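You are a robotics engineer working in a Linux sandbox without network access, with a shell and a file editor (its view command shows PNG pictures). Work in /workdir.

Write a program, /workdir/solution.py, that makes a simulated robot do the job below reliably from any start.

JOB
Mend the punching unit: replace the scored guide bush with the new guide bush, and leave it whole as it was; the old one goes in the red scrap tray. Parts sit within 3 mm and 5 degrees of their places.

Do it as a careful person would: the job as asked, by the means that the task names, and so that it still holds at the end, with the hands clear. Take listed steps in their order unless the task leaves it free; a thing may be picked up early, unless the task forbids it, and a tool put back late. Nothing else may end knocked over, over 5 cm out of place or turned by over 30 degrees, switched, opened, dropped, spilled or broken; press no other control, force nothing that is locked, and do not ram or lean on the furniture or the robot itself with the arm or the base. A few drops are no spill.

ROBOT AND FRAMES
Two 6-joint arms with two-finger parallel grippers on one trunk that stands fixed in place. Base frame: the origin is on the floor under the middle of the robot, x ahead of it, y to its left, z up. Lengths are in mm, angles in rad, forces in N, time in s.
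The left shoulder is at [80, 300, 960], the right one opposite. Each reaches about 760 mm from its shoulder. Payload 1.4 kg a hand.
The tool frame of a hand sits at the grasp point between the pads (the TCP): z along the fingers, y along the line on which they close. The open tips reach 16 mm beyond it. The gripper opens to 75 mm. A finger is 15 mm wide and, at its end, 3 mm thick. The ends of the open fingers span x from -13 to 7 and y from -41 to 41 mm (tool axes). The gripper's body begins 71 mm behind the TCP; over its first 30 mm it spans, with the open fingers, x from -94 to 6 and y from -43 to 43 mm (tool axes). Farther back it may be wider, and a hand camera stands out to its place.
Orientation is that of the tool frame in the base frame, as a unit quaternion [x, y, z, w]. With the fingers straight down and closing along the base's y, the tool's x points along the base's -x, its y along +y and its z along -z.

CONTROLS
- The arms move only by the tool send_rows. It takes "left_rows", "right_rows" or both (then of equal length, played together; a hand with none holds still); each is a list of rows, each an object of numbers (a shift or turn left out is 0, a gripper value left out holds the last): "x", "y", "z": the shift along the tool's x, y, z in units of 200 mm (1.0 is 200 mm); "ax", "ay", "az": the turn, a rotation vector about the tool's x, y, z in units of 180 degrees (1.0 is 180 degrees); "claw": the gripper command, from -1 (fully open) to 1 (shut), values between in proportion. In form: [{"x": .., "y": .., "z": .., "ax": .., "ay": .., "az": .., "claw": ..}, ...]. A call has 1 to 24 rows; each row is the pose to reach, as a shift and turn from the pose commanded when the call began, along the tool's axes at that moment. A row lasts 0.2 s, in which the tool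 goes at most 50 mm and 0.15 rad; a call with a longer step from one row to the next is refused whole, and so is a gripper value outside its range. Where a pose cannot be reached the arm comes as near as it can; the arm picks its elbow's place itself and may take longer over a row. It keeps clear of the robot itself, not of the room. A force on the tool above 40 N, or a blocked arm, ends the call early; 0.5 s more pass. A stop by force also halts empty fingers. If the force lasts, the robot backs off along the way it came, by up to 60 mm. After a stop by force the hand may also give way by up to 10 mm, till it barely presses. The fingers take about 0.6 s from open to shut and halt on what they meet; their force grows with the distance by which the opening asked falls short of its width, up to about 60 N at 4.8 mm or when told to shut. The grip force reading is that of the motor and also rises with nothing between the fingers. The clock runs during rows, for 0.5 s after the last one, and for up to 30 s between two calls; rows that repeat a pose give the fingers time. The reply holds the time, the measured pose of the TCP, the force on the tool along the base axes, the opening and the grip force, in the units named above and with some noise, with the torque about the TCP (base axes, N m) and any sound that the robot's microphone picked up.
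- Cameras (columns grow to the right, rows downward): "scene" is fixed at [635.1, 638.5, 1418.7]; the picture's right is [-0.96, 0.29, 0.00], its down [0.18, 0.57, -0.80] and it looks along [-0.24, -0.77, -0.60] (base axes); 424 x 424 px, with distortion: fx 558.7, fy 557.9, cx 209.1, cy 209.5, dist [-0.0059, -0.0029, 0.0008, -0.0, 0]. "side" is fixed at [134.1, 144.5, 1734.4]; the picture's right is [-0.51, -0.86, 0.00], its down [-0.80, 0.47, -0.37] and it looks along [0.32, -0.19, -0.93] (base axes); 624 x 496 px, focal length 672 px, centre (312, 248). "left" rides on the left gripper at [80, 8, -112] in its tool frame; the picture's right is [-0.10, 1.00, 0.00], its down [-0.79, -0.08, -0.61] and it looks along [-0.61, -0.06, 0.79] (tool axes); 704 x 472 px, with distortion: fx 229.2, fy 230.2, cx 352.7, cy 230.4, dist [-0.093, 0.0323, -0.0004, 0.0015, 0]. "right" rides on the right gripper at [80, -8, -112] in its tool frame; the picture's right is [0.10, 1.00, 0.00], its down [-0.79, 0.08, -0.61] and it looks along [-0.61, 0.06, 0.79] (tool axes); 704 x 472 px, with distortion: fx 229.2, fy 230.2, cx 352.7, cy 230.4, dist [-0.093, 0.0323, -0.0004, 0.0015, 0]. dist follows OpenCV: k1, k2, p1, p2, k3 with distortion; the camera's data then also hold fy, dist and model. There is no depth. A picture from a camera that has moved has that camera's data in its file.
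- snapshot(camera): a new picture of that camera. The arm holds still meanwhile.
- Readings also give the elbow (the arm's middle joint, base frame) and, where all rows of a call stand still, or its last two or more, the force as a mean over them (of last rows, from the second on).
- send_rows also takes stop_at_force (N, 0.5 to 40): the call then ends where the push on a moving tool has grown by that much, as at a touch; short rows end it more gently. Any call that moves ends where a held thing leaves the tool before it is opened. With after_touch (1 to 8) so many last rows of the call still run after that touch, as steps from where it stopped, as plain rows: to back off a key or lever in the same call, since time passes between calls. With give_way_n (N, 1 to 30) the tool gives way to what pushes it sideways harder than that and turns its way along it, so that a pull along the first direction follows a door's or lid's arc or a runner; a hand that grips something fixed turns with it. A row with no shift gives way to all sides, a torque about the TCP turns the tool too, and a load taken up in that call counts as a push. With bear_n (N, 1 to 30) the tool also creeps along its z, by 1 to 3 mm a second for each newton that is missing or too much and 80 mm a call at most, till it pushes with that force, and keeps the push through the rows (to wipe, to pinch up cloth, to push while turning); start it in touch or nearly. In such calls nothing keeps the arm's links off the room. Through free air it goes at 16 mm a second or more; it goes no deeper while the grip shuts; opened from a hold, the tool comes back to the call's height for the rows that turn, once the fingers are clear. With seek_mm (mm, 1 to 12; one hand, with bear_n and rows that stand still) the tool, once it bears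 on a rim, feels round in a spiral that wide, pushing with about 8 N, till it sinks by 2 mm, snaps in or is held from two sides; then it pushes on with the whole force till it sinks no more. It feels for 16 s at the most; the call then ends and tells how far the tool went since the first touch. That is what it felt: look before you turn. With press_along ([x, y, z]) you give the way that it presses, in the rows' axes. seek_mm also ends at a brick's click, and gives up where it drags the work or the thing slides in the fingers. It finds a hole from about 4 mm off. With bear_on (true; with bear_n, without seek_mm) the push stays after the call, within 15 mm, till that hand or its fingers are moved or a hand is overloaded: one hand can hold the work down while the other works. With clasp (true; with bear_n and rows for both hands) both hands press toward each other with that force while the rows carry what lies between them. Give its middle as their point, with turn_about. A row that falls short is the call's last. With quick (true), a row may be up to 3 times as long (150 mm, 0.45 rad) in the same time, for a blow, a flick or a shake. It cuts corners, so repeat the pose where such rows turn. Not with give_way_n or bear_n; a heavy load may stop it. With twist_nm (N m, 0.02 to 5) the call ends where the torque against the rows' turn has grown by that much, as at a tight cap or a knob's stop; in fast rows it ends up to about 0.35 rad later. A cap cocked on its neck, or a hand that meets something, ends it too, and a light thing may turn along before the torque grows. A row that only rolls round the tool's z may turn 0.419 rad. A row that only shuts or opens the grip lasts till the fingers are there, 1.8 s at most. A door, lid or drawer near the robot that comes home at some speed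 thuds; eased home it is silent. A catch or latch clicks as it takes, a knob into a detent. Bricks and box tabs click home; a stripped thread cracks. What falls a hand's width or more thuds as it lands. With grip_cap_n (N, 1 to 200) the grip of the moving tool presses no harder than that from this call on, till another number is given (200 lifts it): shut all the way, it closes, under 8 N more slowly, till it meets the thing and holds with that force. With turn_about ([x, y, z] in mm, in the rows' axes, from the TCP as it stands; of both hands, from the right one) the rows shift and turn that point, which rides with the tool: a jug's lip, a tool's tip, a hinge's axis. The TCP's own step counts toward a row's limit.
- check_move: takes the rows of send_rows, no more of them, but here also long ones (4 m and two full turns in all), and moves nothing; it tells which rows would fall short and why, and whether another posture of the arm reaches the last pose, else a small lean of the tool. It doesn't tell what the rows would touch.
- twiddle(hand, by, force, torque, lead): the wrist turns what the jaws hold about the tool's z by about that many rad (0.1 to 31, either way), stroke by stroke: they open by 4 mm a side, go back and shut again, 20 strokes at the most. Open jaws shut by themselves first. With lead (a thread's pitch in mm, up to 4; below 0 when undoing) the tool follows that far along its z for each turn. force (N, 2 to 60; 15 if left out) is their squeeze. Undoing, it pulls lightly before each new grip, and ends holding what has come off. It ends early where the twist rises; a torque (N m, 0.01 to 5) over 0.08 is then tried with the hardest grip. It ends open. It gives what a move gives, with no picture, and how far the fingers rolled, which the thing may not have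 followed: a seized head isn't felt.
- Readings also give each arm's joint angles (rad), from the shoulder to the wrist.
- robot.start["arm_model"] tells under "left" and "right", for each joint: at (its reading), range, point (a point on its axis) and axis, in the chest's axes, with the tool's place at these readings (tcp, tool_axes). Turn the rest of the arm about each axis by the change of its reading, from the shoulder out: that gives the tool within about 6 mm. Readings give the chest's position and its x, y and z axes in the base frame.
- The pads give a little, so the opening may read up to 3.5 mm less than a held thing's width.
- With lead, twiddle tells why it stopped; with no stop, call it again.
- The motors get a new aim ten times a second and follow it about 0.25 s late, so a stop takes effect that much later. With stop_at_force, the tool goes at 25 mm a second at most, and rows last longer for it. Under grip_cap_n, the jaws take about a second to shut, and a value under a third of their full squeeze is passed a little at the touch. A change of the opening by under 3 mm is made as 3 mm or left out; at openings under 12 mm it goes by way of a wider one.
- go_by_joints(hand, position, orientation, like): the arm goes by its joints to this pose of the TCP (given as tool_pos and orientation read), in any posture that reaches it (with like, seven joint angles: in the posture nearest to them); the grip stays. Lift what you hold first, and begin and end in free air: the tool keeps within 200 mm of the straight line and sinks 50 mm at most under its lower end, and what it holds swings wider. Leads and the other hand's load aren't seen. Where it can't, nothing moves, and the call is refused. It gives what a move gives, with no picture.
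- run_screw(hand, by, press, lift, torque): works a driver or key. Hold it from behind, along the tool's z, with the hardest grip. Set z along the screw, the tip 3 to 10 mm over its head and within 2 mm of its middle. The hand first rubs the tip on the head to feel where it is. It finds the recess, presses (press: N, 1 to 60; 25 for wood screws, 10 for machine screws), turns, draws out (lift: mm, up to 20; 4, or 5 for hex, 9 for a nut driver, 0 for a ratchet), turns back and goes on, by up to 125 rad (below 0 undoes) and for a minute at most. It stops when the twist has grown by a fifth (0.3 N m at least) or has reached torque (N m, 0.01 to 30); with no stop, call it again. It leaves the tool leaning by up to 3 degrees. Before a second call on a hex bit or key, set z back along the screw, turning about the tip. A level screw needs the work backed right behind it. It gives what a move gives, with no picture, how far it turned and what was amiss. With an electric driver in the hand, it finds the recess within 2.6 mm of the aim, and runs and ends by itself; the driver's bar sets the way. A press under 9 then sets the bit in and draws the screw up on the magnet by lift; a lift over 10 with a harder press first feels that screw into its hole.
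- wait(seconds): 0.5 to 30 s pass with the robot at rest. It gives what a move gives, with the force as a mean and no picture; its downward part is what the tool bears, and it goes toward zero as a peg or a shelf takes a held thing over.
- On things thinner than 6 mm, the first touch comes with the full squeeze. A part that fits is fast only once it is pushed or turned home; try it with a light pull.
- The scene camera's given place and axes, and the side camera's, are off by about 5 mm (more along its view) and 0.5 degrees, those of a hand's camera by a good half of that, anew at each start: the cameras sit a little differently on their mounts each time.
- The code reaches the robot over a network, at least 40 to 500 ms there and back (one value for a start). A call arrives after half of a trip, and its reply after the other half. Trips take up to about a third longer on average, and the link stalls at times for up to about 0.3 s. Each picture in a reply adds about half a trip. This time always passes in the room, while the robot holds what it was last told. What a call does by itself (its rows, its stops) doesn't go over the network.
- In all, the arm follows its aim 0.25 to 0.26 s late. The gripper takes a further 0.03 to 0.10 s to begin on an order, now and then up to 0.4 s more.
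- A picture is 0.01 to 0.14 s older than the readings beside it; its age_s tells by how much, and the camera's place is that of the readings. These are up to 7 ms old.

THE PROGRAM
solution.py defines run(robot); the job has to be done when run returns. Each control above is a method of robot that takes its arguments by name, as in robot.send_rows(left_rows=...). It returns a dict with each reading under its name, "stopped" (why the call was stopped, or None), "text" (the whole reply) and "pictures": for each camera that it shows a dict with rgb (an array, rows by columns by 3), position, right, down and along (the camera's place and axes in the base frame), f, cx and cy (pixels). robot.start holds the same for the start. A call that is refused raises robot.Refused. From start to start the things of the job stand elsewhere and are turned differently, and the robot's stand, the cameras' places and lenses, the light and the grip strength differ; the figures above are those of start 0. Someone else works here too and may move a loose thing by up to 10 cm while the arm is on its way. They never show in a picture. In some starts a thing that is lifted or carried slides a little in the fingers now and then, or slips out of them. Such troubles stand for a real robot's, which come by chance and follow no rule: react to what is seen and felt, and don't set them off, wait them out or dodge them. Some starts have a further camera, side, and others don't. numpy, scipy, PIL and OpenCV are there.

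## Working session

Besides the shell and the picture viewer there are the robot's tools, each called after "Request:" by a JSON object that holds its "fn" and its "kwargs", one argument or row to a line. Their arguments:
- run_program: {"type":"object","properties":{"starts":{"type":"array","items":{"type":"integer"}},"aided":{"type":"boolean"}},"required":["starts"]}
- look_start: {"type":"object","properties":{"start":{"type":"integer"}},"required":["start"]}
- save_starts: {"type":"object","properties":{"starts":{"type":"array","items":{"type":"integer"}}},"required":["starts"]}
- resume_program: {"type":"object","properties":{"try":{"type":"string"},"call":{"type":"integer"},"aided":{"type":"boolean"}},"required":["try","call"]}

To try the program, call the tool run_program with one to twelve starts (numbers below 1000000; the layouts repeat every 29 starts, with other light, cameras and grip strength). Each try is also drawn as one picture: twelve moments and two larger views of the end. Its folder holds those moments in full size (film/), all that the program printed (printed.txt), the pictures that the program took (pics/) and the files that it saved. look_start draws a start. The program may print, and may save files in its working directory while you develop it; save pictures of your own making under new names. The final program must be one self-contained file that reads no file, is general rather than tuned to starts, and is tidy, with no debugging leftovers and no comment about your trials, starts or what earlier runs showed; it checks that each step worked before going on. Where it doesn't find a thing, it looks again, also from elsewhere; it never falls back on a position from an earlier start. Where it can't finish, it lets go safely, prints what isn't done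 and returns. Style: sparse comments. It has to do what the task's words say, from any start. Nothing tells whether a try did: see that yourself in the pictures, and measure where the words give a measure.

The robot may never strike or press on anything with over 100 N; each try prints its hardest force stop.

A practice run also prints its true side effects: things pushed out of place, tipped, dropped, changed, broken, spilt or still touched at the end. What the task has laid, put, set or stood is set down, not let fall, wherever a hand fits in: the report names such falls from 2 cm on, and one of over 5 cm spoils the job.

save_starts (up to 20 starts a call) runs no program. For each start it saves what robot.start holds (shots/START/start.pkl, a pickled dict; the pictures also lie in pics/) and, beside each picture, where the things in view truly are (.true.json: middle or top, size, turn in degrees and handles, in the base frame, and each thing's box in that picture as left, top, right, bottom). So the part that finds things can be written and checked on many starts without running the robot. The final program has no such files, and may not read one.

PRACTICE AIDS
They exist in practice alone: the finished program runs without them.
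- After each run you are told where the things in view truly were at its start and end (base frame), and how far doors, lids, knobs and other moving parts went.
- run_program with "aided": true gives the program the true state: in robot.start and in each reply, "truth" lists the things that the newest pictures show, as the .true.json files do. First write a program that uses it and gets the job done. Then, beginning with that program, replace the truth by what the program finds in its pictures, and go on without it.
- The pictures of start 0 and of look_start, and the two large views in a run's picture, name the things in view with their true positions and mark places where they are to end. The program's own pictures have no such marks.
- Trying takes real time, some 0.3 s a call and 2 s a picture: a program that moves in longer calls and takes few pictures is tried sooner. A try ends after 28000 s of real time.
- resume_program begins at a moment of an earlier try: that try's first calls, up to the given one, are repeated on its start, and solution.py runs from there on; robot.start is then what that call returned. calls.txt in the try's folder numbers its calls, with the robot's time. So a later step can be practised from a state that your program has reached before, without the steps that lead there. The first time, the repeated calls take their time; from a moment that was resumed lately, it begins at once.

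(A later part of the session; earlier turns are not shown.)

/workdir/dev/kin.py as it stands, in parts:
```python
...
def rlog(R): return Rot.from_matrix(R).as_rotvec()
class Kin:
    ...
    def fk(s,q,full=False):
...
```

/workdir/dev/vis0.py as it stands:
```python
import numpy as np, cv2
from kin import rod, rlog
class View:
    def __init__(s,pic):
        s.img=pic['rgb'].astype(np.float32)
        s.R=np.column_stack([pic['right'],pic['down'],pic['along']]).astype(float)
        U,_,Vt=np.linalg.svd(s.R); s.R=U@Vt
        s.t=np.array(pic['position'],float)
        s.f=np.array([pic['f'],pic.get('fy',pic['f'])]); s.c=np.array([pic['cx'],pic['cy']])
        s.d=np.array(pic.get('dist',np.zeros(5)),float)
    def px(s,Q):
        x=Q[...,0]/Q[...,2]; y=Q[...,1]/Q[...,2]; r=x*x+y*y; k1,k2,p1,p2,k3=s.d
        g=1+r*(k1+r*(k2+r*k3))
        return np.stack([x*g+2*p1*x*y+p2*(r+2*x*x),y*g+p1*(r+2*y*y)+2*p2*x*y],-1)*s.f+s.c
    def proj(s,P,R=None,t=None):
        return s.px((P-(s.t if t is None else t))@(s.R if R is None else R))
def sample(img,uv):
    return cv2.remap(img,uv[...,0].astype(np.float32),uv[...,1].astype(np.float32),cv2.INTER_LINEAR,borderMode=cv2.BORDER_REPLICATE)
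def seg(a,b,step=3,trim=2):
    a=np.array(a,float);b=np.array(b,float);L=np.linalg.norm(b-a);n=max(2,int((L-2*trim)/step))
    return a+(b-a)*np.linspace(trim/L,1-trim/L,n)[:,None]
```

```bash
cd /workdir; cat > dev/an3.py <<'E'
import sys,pickle; sys.path.insert(0,'/workdir/dev')
from vis0 import *; from kin import *
np.set_printoptions(precision=2,suppress=True,linewidth=170)
out=pickle.load(open('/tmp/poses.pkl','rb'))
for s in (3,):
    st=pickle.load(open(f'/workdir/shots/{s}/start.pkl','rb')); K=Kin(st['arm_model']['right']); q0=K.q0
    for tag,R,t,R0,t0,last,n in out[s]:
        q=np.array(last['right_joint angles'])[J]; p,Rt,Jc,P,A=K.fk(q,True)
        dR=R@R0.T; e=t+dR@(p-t0)-p
        dq=np.linalg.solve(Jc,np.r_[e,rlog(dR)])
        c=np.array([483,-110,822.]); 
        print(f'{tag:4s}',n,'tcp',e,'rot',np.degrees(rlog(dR)),'hole',(R0@R.T@(c-t)+t0)-c,'q',q,np.sign(np.round(q-q0,2)).astype(int)); q0=q
for tag,R,t,R0,t0,last,n in out[1]: print(tag,n,np.degrees(rlog(R@R0.T)),end=';')
E
python3 dev/an3.py
```

```text
v0   211 tcp [  0.7  -10.1   -7.11] rot [ 1.5   4.8  -3.94] hole [11.65 12.52 14.76] q [0.53 0.4  1.32 1.17 1.61 0.19] [ 1  1 -1 -1  1 -1]
v1   207 tcp [-0.54 -8.18 -9.89] rot [ 2.32  4.89 -2.84] hole [13.4   3.5  12.33] q [0.47 0.47 1.25 0.99 1.62 0.11] [-1  1 -1 -1  1 -1]
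v2   206 tcp [-0.52 -7.19 -8.41] rot [ 1.87  4.71 -3.27] hole [9.16 4.81 9.91] q [0.44 0.53 1.31 0.93 1.61 0.09] [-1  1  1 -1 -1 -1]
v3   209 tcp [  1.06 -10.11  -9.13] rot [ 1.8   4.33 -3.67] hole [ 5.31  9.86 11.96] q [0.49 0.53 1.4  0.92 1.73 0.46] [ 1  0  1 -1  1  1]
v4   205 tcp [-1.09 -9.78 -8.39] rot [ 1.43  5.23 -3.29] hole [11.59  8.38 10.72] q [ 0.48  0.61  1.21  0.98  1.48 -0.28] [-1  1 -1  1 -1 -1]
v5   209 tcp [ 0.7  -7.55 -8.14] rot [ 2.01  4.5  -2.48] hole [ 6.92  5.26 10.15] q [0.48 0.44 1.57 0.6  1.59 0.1 ] [ 0 -1  1 -1  1  1]
v6   210 tcp [ 1.53 -9.49 -7.48] rot [ 1.7   4.24 -2.59] hole [5.65 7.72 9.29] q [0.5  0.42 1.63 0.53 1.63 0.13] [ 1 -1  1 -1  1  1]
v7   183 tcp [  2.45  -9.07 -11.35] rot [ 1.57  4.25 -1.87] hole [ 4.48  7.45 13.51] q [0.52 0.25 1.96 0.15 1.67 0.13] [ 1 -1  1 -1  1  0]
v8   203 tcp [  2.59 -17.21  -5.76] rot [ 0.68  3.85 -4.13] hole [ 4.37 17.52  7.19] q [0.57 0.68 1.2  0.96 1.75 0.05] [ 1  1 -1  1  1 -1]
v9   200 tcp [  0.57 -12.68 -10.02] rot [-0.45  4.61 -3.66] hole [10.08 16.72 13.81] q [0.73 0.77 1.18 0.86 1.63 0.1 ] [ 1  1 -1 -1 -1  1]
v10  202 tcp [ 0.48 -9.73 -9.07] rot [ 0.82  4.03 -3.68] hole [ 7.61 12.49 13.9 ] q [0.63 0.62 1.33 0.92 1.77 0.59] [-1 -1  1  1  1  1]
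v11  207 tcp [-2.54 -3.   -6.33] rot [ 2.33  3.99 -3.73] hole [0.64 4.12 6.35] q [0.26 0.33 1.78 0.72 1.61 0.09] [-1 -1  1 -1 -1 -1]
v12  192 tcp [-2.14 -2.88 -5.55] rot [ 2.66  3.91 -3.65] hole [-3.43  3.41  2.05] q [0.2  0.46 1.77 0.58 1.59 0.04] [-1  1 -1 -1 -1 -1]
v13  195 tcp [-1.48  0.58 -6.13] rot [ 3.43  3.57 -3.62] hole [-9.45  2.07 -1.62] q [ 0.04  0.42  1.94  0.46  1.54 -0.11] [-1 -1  1 -1 -1 -1]
v14  189 tcp [-0.99  1.77 -7.69] rot [ 4.08  4.49 -3.01] hole [-0.57 -5.98 -0.7 ] q [-0.02  0.18  1.89  0.64  1.32 -0.47] [-1 -1 -1  1 -1 -1]
v15  207 tcp [ 0.19 -9.38 -8.  ] rot [ 2.07  4.72 -3.56] hole [7.28 6.85 8.99] q [0.43 0.55 1.32 0.93 1.59 0.07] [ 1  1 -1  1  1  1]
v16  206 tcp [ 0.64 -9.79 -8.93] rot [ 2.41  4.81 -3.43] hole [11.32  4.64 10.11] q [0.43 0.55 1.1  1.15 1.59 0.07] [ 0  1 -1  1  0  0]
v17  207 tcp [ 0.09 -9.41 -8.53] rot [ 2.07  4.75 -3.56] hole [7.82 6.72 9.54] q [0.43 0.56 1.29 0.96 1.59 0.07] [ 0  0  1 -1  0  0]
s0   205 tcp [-0.73 -7.67 -8.56] rot [ 1.94  4.74 -3.36] hole [ 7.98  7.02 11.84] q [0.45 0.47 1.44 0.91 1.6  0.1 ] [ 1 -1  1 -1  1  1]
s0   201 tcp [-0.21 -8.65 -8.81] rot [ 1.9   4.78 -3.54] hole [ 7.06  8.57 12.38] q [0.46 0.47 1.46 0.91 1.6  0.1 ] [0 0 1 0 0 0]
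s0   199 tcp [ 0.13 -9.57 -8.63] rot [ 1.96  4.75 -3.59] hole [ 6.47  9.86 12.64] q [0.46 0.43 1.5  0.89 1.61 0.11] [ 0 -1  1 -1  0  0]
s0   203 tcp [-0.45 -7.97 -8.34] rot [ 1.9   4.67 -3.49] hole [ 7.61  7.8  12.02] q [0.46 0.43 1.48 0.89 1.6  0.11] [ 0  0 -1  0  0  0]
s1   207 tcp [ 0.41 -9.77 -8.35] rot [ 1.95  4.74 -3.48] hole [ 7.28  9.26 11.96] q [0.47 0.45 1.46 0.89 1.61 0.12] [ 1  1 -1  0  0  1]
s1   206 tcp [-0.46 -7.5  -8.62] rot [ 1.99  4.71 -3.28] hole [ 8.21  6.73 12.22] q [0.46 0.45 1.46 0.89 1.61 0.12] [-1  0  0  0  0  0]
s1   204 tcp [-1.07 -6.94 -8.54] rot [ 1.87  4.66 -3.36] hole [ 7.81  6.73 12.  ] q [0.45 0.45 1.48 0.89 1.61 0.1 ] [-1  0  1  0  0 -1]
s1   203 tcp [ 0.04 -9.48 -8.4 ] rot [ 1.91  4.71 -3.59] hole [ 6.61  9.4  11.84] q [0.45 0.45 1.48 0.89 1.61 0.1 ] [1 0 0 0 0 0]
s2   206 tcp [ 0.05 -9.34 -8.92] rot [ 2.02  4.7  -3.56] hole [ 7.25  8.73 12.26] q [0.45 0.45 1.46 0.91 1.61 0.1 ] [ 0  0 -1  1  0  0]
s2   206 tcp [-0.13 -9.2  -8.35] rot [ 1.96  4.7  -3.56] hole [ 7.4   8.66 11.63] q [0.45 0.45 1.46 0.9  1.61 0.1 ] [ 0  0  0 -1  0  0]
s2   203 tcp [-0.28 -8.99 -7.89] rot [ 1.85  4.65 -3.6 ] hole [ 6.84  8.99 11.28] q [0.45 0.45 1.49 0.87 1.61 0.1 ] [ 0  0  1 -1  0  0]
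s2   204 tcp [-0.13 -9.21 -8.36] rot [ 1.94  4.7  -3.57] hole [ 6.95  8.99 11.78] q [0.45 0.45 1.48 0.89 1.61 0.1 ] [ 0  0 -1  1  0  0]
v0 211 [-0.21 -2.8   2.23];v1 201 [-0.66 -2.83  2.2 ];v2 206 [-0.69 -2.89  2.29];v3 209 [-0.73 -2.81  2.12];v4 146 [-3.43  3.1   1.27];v5 209 [-0.8  -3.27  2.07];v6 211 [-1.17 -3.64  1.74];v7 180 [-1.34 -3.43  1.02];v8 198 [-0.64 -3.26  2.37];v9 164 [-0.66 -3.42  1.9 ];v10 207 [-0.79 -3.04  2.29];v11 204 [-1.78 -2.74  1.95];v12 191 [-1.57 -2.66  2.1 ];v13 186 [-1.74 -2.45  2.15];v14 192 [-2.22 -2.53  1.82];v15 205 [-0.58 -2.79  2.12];v16 207 [-0.34 -2.75  2.14];v17 206 [-0.66 -2.78  2.16];s0 207 [-0.58 -2.81  2.27];s0 207 [-0.73 -2.83  2.11];s0 202 [-0.66 -2.79  2.09];s0 208 [-0.67 -2.9   2.17];s1 207 [-0.68 -2.91  2.01];s1 208 [-0.63 -2.89  2.25];s1 208 [-0.78 -2.87  2.25];s1 208 [-0.83 -2.91  2.04];s2 208 [-0.55 -2.84  2.09];s2 208 [-0.71 -2.9   2.06];s2 207 [-0.73 -2.89  2.04];s2 208 [-0.79 -2.89  2.02];
```

```bash
cd /workdir
python3 - <<'E'
import pickle,numpy as np,cv2,sys
sys.path.insert(0,'dev')
from vis0 import *
from scipy.spatial.transform import Rotation as Rot
from PIL import Image
ims=[]
for s in (4,7,13,1):
    st=pickle.load(open(f'shots/{s}/start.pkl','rb')); v=View(st['pictures']['side'])
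    p=np.array(st['left_tool_pos']); R=Rot.from_quat(st['left_orientation']).as_matrix()
    c=v.proj(p+[30,0,40]).round().astype(int); print(s,v.t,v.R[:,2],np.linalg.norm(v.t-p), v.f)
    im=cv2.copyMakeBorder(v.img,100,100,100,100,cv2.BORDER_CONSTANT)[c[1]+10:c[1]+190,c[0]+10:c[0]+190]
    ims.append(cv2.resize(np.clip(255*(im/255)**.6,0,255).astype(np.uint8),None,fx=4,fy=4,interpolation=cv2.INTER_CUBIC))
log,steps=pickle.load(open(f'runs/005_start7/log.pkl','rb'))
im=log[1][1]['pictures']['right']['rgb'][::-1,::-1][110:290,180:540]
b=cv2.resize(np.clip(255*(im/255)**.7,0,255).astype(np.uint8),None,fx=4,fy=4,interpolation=cv2.INTER_CUBIC)
Image.fromarray(np.vstack([np.hstack(ims[:2]),b])).save('/tmp/a.png')
E
```

```text
4 [ 137.7  787.1 1061.6] [ 0.27116221 -0.94309848 -0.19244822] 515.76961911303 [681.4 681.4]
7 [ 157.2  674.1 1076.4] [ 0.28122836 -0.9359131  -0.21207848] 635.1672299481453 [681.4 681.4]
13 [ -37.6  521.2 1168.7] [ 0.54480599 -0.77300348 -0.32504163] 560.8358583400317 [681.4 681.4]
1 [ -23.9  534.3 1104.3] [ 0.55831197 -0.79153619 -0.24851199] 547.3663855225309 [680.8 680.8]
```

View /tmp/a.png

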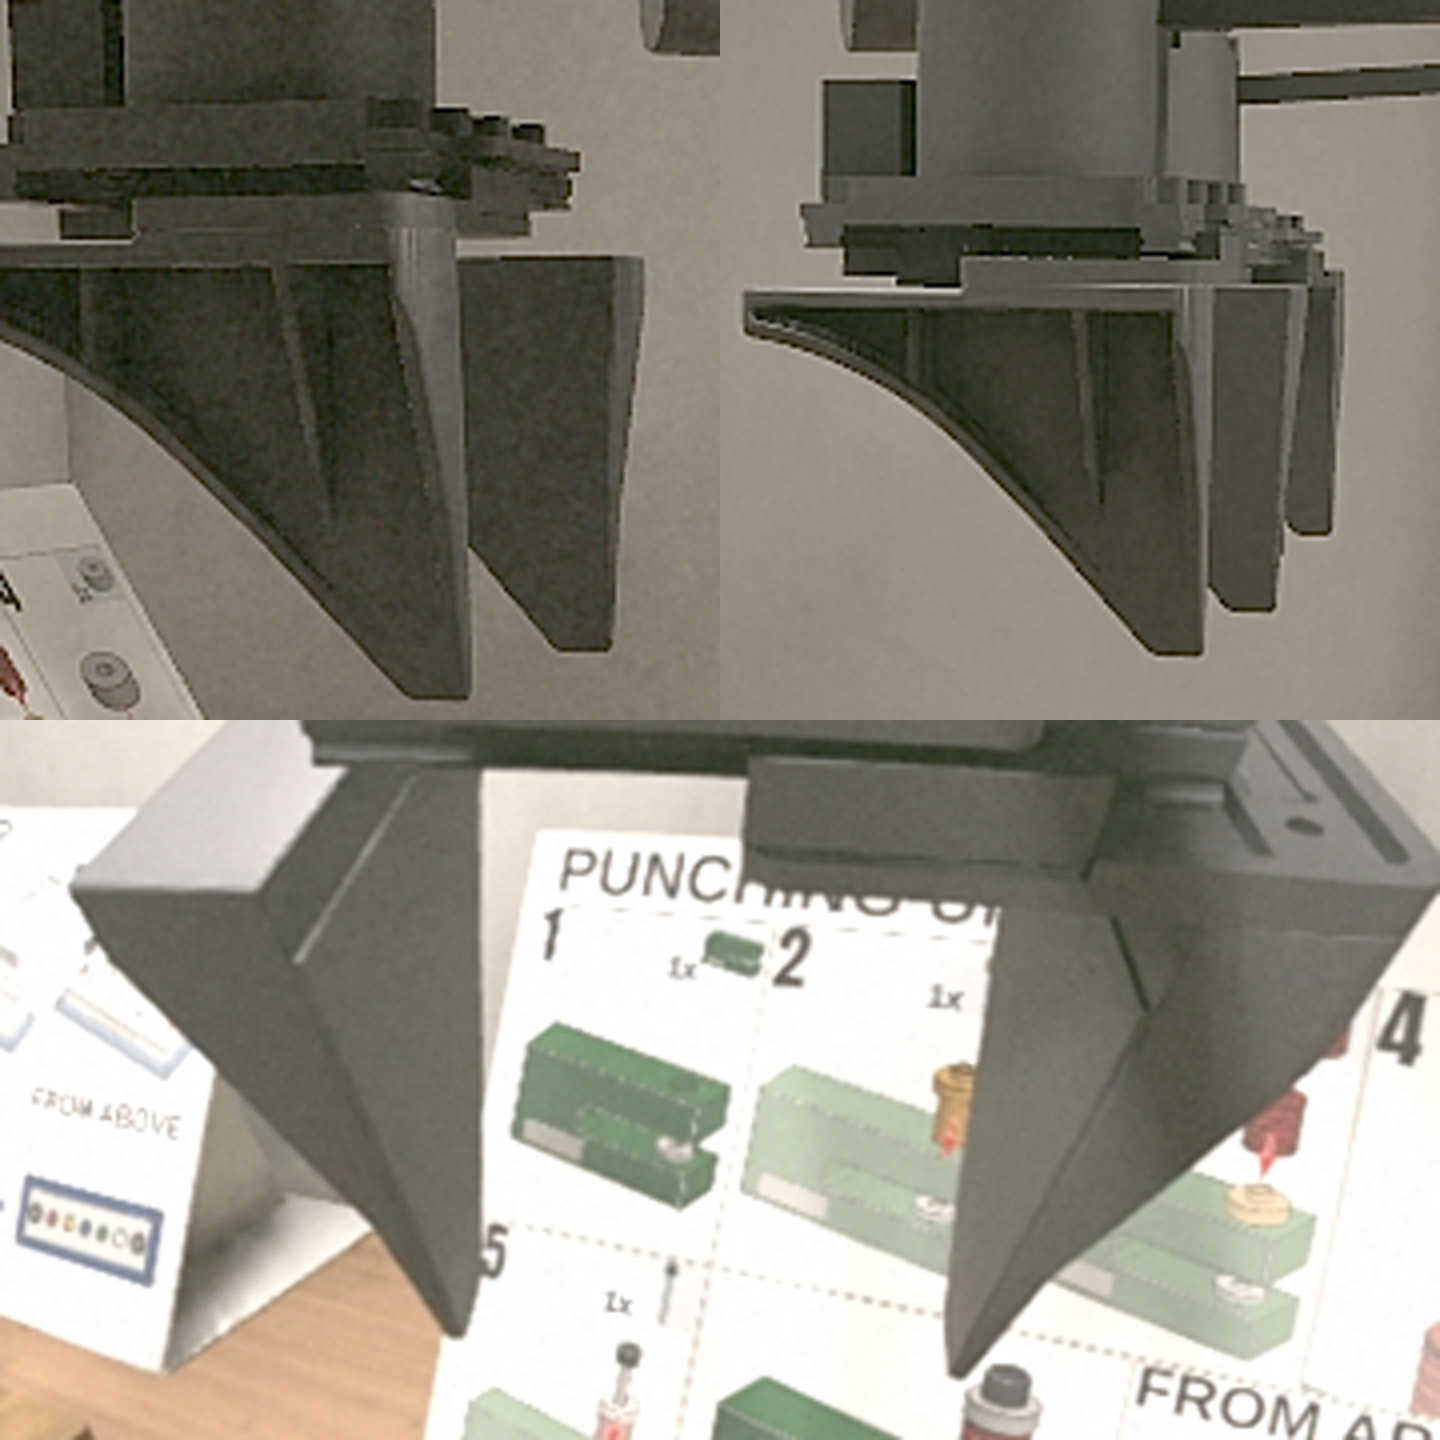

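```bash
cd /workdir
cat > dev/an4.py <<'E'
import sys,pickle; sys.path.insert(0,'/workdir/dev')
from vis0 import *; from kin import *
from PIL import Image
np.set_printoptions(precision=2,suppress=True,linewidth=170)
def rays(v,uv):
    Km=np.array([[v.f[0],0,v.c[0]],[0,v.f[1],v.c[1]],[0,0,1]])
    p=cv2.undistortPoints(np.array(uv,float).reshape(-1,1,2),Km,v.d).reshape(-1,2)
    return np.c_[p,np.ones(len(p))]
ims=[]
for s in (0,1,3,7):
    log,steps=pickle.load(open(f'/workdir/runs/005_start{s}/log.pkl','rb'))
    M=np.mean([l[1]['pictures']['right']['rgb'].astype(float) for l in log[:15]],0)
    o=[]
    for tag,r,last,cp,cR in log:
        v=View(r['pictures']['right']); R=Rot.from_quat(last['right_orientation']).as_matrix()
        o.append(np.r_[R.T@(v.t-last['right_tool_pos']),(R.T@v.R).T.ravel()])
    o=np.array(o); print(s,np.median(o,0)[:3],o.std(0)[:3],np.round(np.median(o,0)[3:],4).tolist())
    Rc=np.median(o,0)[3:].reshape(3,3).T; tc=np.array([80,-8,-112.])
    g=M.mean(2)
    for row in range(205,290,12):
        pr=g[row]; d=np.gradient(pr); res=[]
        for lo,hi,sg,plane in ((200,300,-1,'x'),(280,312,1,'y'),(398,425,-1,'y'),(410,510,1,'x')):
            k=lo+np.argmax(sg*d[lo:hi]); y0,y1,y2=sg*d[k-1:k+2]; u=k+(y0-y2)/(2*(y0-2*y1+y2))
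            ray=Rc@rays(v,[[u,row]])[0]
            lam=(7-tc[0])/ray[0] if plane=='x' else (np.sign(ray[1])*37.5-tc[1])/ray[1]
            res.append((tc+lam*ray).round(1))
        if s in (0,7): print(row,*res)
    ims.append(cv2.resize(np.clip(255*(M/M.max())**.7,0,255).astype(np.uint8)[180:340,180:520],None,fx=3,fy=3,interpolation=cv2.INTER_CUBIC))
Image.fromarray(np.vstack([np.hstack(ims[:2]),np.hstack(ims[2:])])).save('/tmp/a.png')
E
python3 dev/an4.py
```

```text
0 [  80.58   -8.22 -111.63] [0.23 0.24 0.21] [0.0958, 0.9954, 0.0002, -0.7877, 0.0761, -0.6113, -0.6085, 0.0584, 0.7914]
205 [  7.  -38.1   2.6] [ -6.3 -37.5  24.4] [17.7 37.5 -3. ] [ 7.  90.8 23.5]
217 [  7.  -40.3 -10.1] [-15.2 -37.5  22.5] [-3.6 37.5 16.2] [ 7.  39.7  1.1]
229 [  7.  -43.7 -21.2] [-21.4 -37.5  16.6] [-10.9  37.5  12.4] [  7.   41.9 -10.5]
241 [  7.  -47.7 -31. ] [-26.4 -37.5   9.4] [-16.2  37.5   5.9] [  7.   45.3 -20.5]
253 [  7.  -51.3 -39.6] [-31.4 -37.5   2.5] [-21.2  37.5  -0.6] [  7.   49.1 -29.3]
265 [  7.  -54.4 -47.3] [-35.6 -37.5  -4.8] [-25.2  37.5  -7.7] [  7.   52.3 -37.4]
277 [  7.  -55.8 -54. ] [-39.2 -37.5 -12.2] [-29.6  37.5 -14.2] [  7.   55.5 -44.6]
289 [  7.  -55.8 -59.9] [-43.3 -37.5 -18.9] [-33.9  37.5 -20.4] [  7.   58.3 -51.2]
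1 [  80.54   -8.6  -111.58] [0.42 0.26 0.29] [0.0959, 0.9954, 0.0, -0.7865, 0.0758, -0.613, -0.6101, 0.0585, 0.79]
3 [  80.74   -7.3  -111.65] [0.28 0.35 0.23] [0.0979, 0.9952, -0.0011, -0.7869, 0.0769, -0.6122, -0.6091, 0.0605, 0.7907]
7 [  80.77   -7.99 -111.72] [0.29 0.36 0.42] [0.0974, 0.9952, 0.0001, -0.787, 0.0771, -0.6121, -0.6092, 0.0597, 0.7908]
205 [  7.  -46.2   1.1] [ 11.2 -37.5  -4.5] [12.3 37.5  5.7] [ 7.  92.4 23.7]
217 [  7.  -48.3 -11.5] [  4.9 -37.5  -6.9] [-8.3 37.5 22.8] [ 7.  38.5  0.8]
229 [  7.  -51.6 -22.5] [  0.2 -37.5 -11.9] [-15.3  37.5  17.9] [  7.   40.6 -10.7]
241 [  7.  -55.6 -32.2] [ -4.6 -37.5 -16.4] [-20.7  37.5  11. ] [  7.   43.7 -20.7]
253 [  7.  -59.  -40.8] [ -8.4 -37.5 -22. ] [-26.1  37.5   4.4] [  7.   47.3 -29.6]
265 [  7.  -62.1 -48.4] [-11.9 -37.5 -27.6] [-30.8  37.5  -2.5] [  7.   50.7 -37.5]
277 [  7.  -45.5 -53. ] [-14.6 -37.5 -33.6] [-35.6  37.5  -9.1] [  7.   53.6 -44.8]
289 [  7.  -45.5 -59. ] [-33.  -37.5 -27.1] [-39.8  37.5 -16. ] [  7.   56.2 -51.4]
```

View /tmp/a.png

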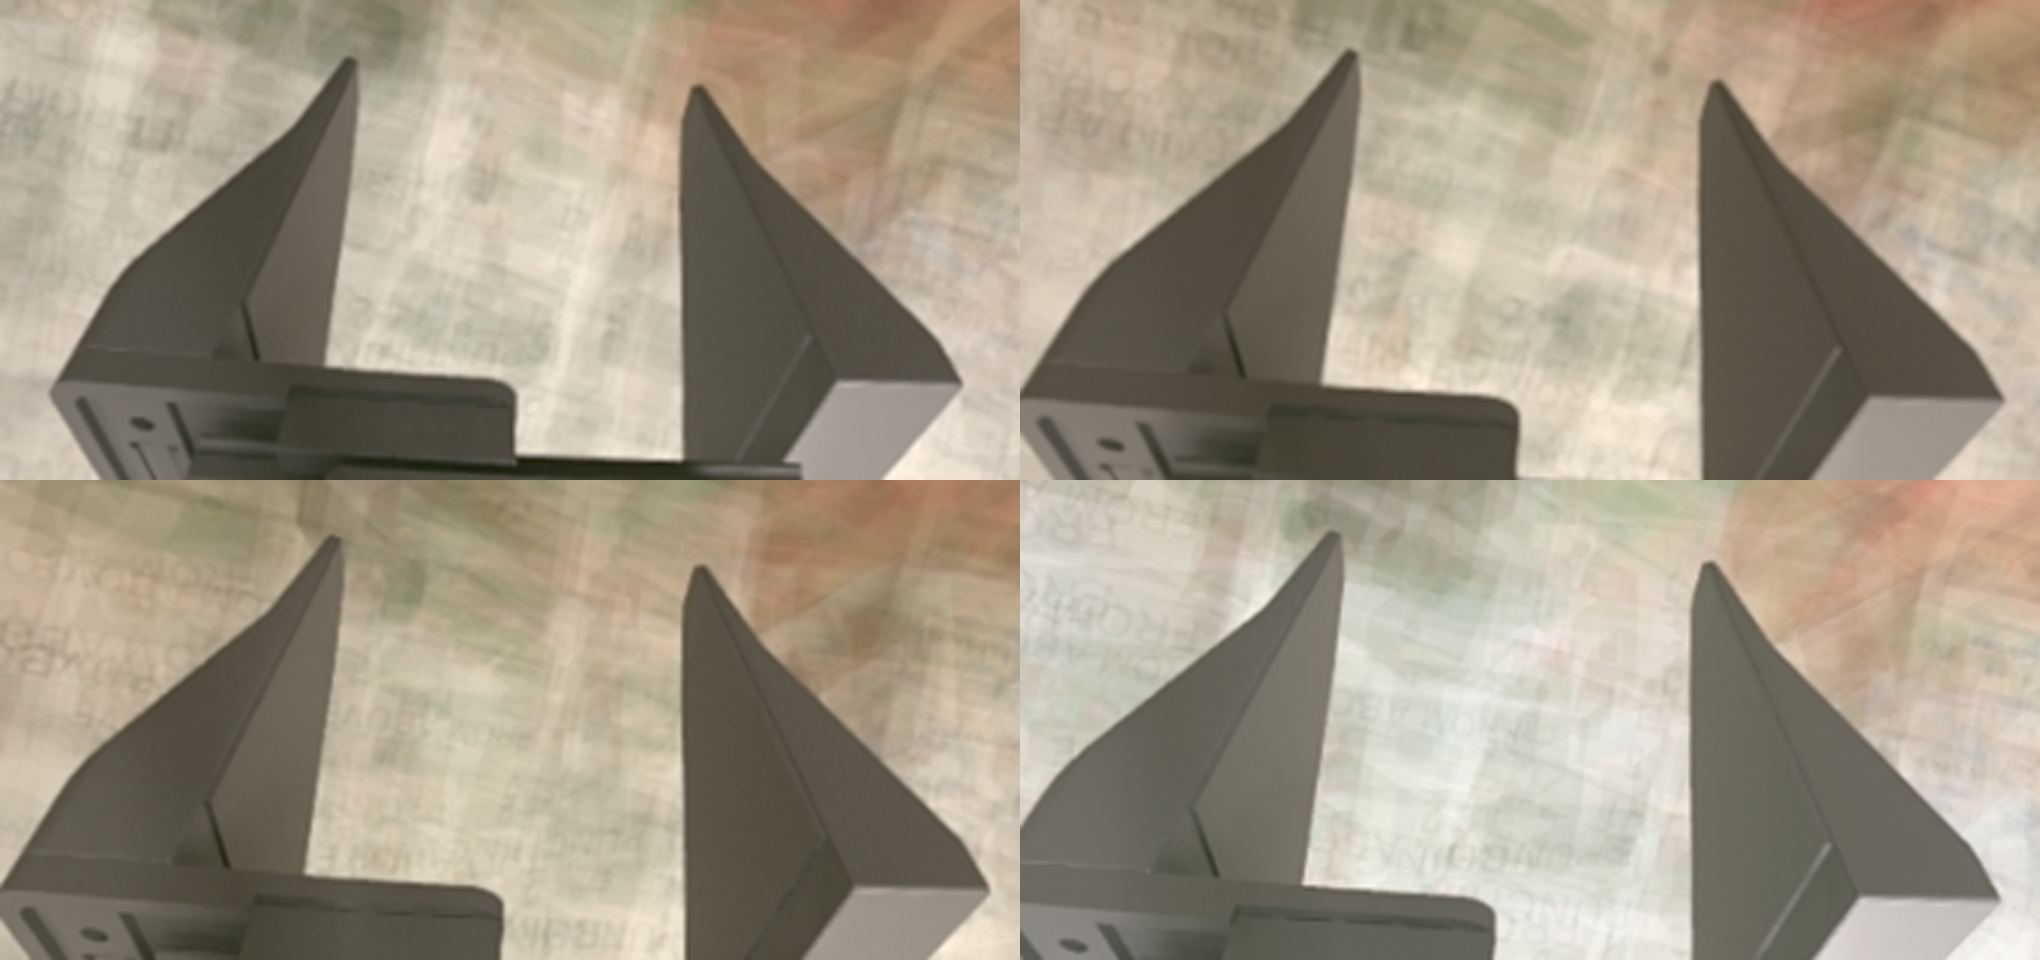

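```bash
cd /workdir; cat > dev/an5.py <<'E'
import sys,pickle; sys.path.insert(0,'/workdir/dev')
from vis0 import *; from kin import *
from PIL import Image
out=pickle.load(open('/tmp/poses.pkl','rb'))
def ortho(s,idx,o,a,b,na,nb,k=6,grid=10):
    log,_=pickle.load(open(f'/workdir/runs/005_start{s}/log.pkl','rb')); acc=[]
    A,B=np.meshgrid(np.arange(na*k)/k,np.arange(nb*k)/k)
    P=np.array(o,float)+A[...,None]*a+B[...,None]*np.array(b)+[483,-122,740]
    for i in idx:
        v=View(log[i][1]['pictures']['right']); _,R,t,*_=out[s][i]
        uv=v.proj(P,R,t); acc.append(cv2.remap(v.img,uv[...,0].astype('f'),uv[...,1].astype('f'),cv2.INTER_CUBIC))
    im=np.mean(acc,0); im=np.clip(255*(np.clip(im,0,None)/np.percentile(im,99.5))**.8,0,255).astype(np.uint8)
    for x in range(0,na,grid):
        for y in range(0,nb,grid): cv2.circle(im,(x*k,y*k),1,(0,255,255),-1)
    return im
a=ortho(7,[5,6,7,10,11],[-26,150,90],[0,-1,0],[0,0,-1],190,100,k=8)
b=ortho(3,[0,11,12,13,14],[-90,-50,30],[1,0,0],[0,-1,0],140,90,k=6)
c=ortho(3,[3,8,10],[-90,290,28],[1,0,0],[0,-1,0],160,130,k=4)
im=np.zeros((1350,1520,3),np.uint8); im[:800]=a; im[805:1345,:840]=b; im[805:1325,850:1490]=c
Image.fromarray(im).save('/tmp/a.png')
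E
python3 dev/an5.py
```

```text
(no output)
```

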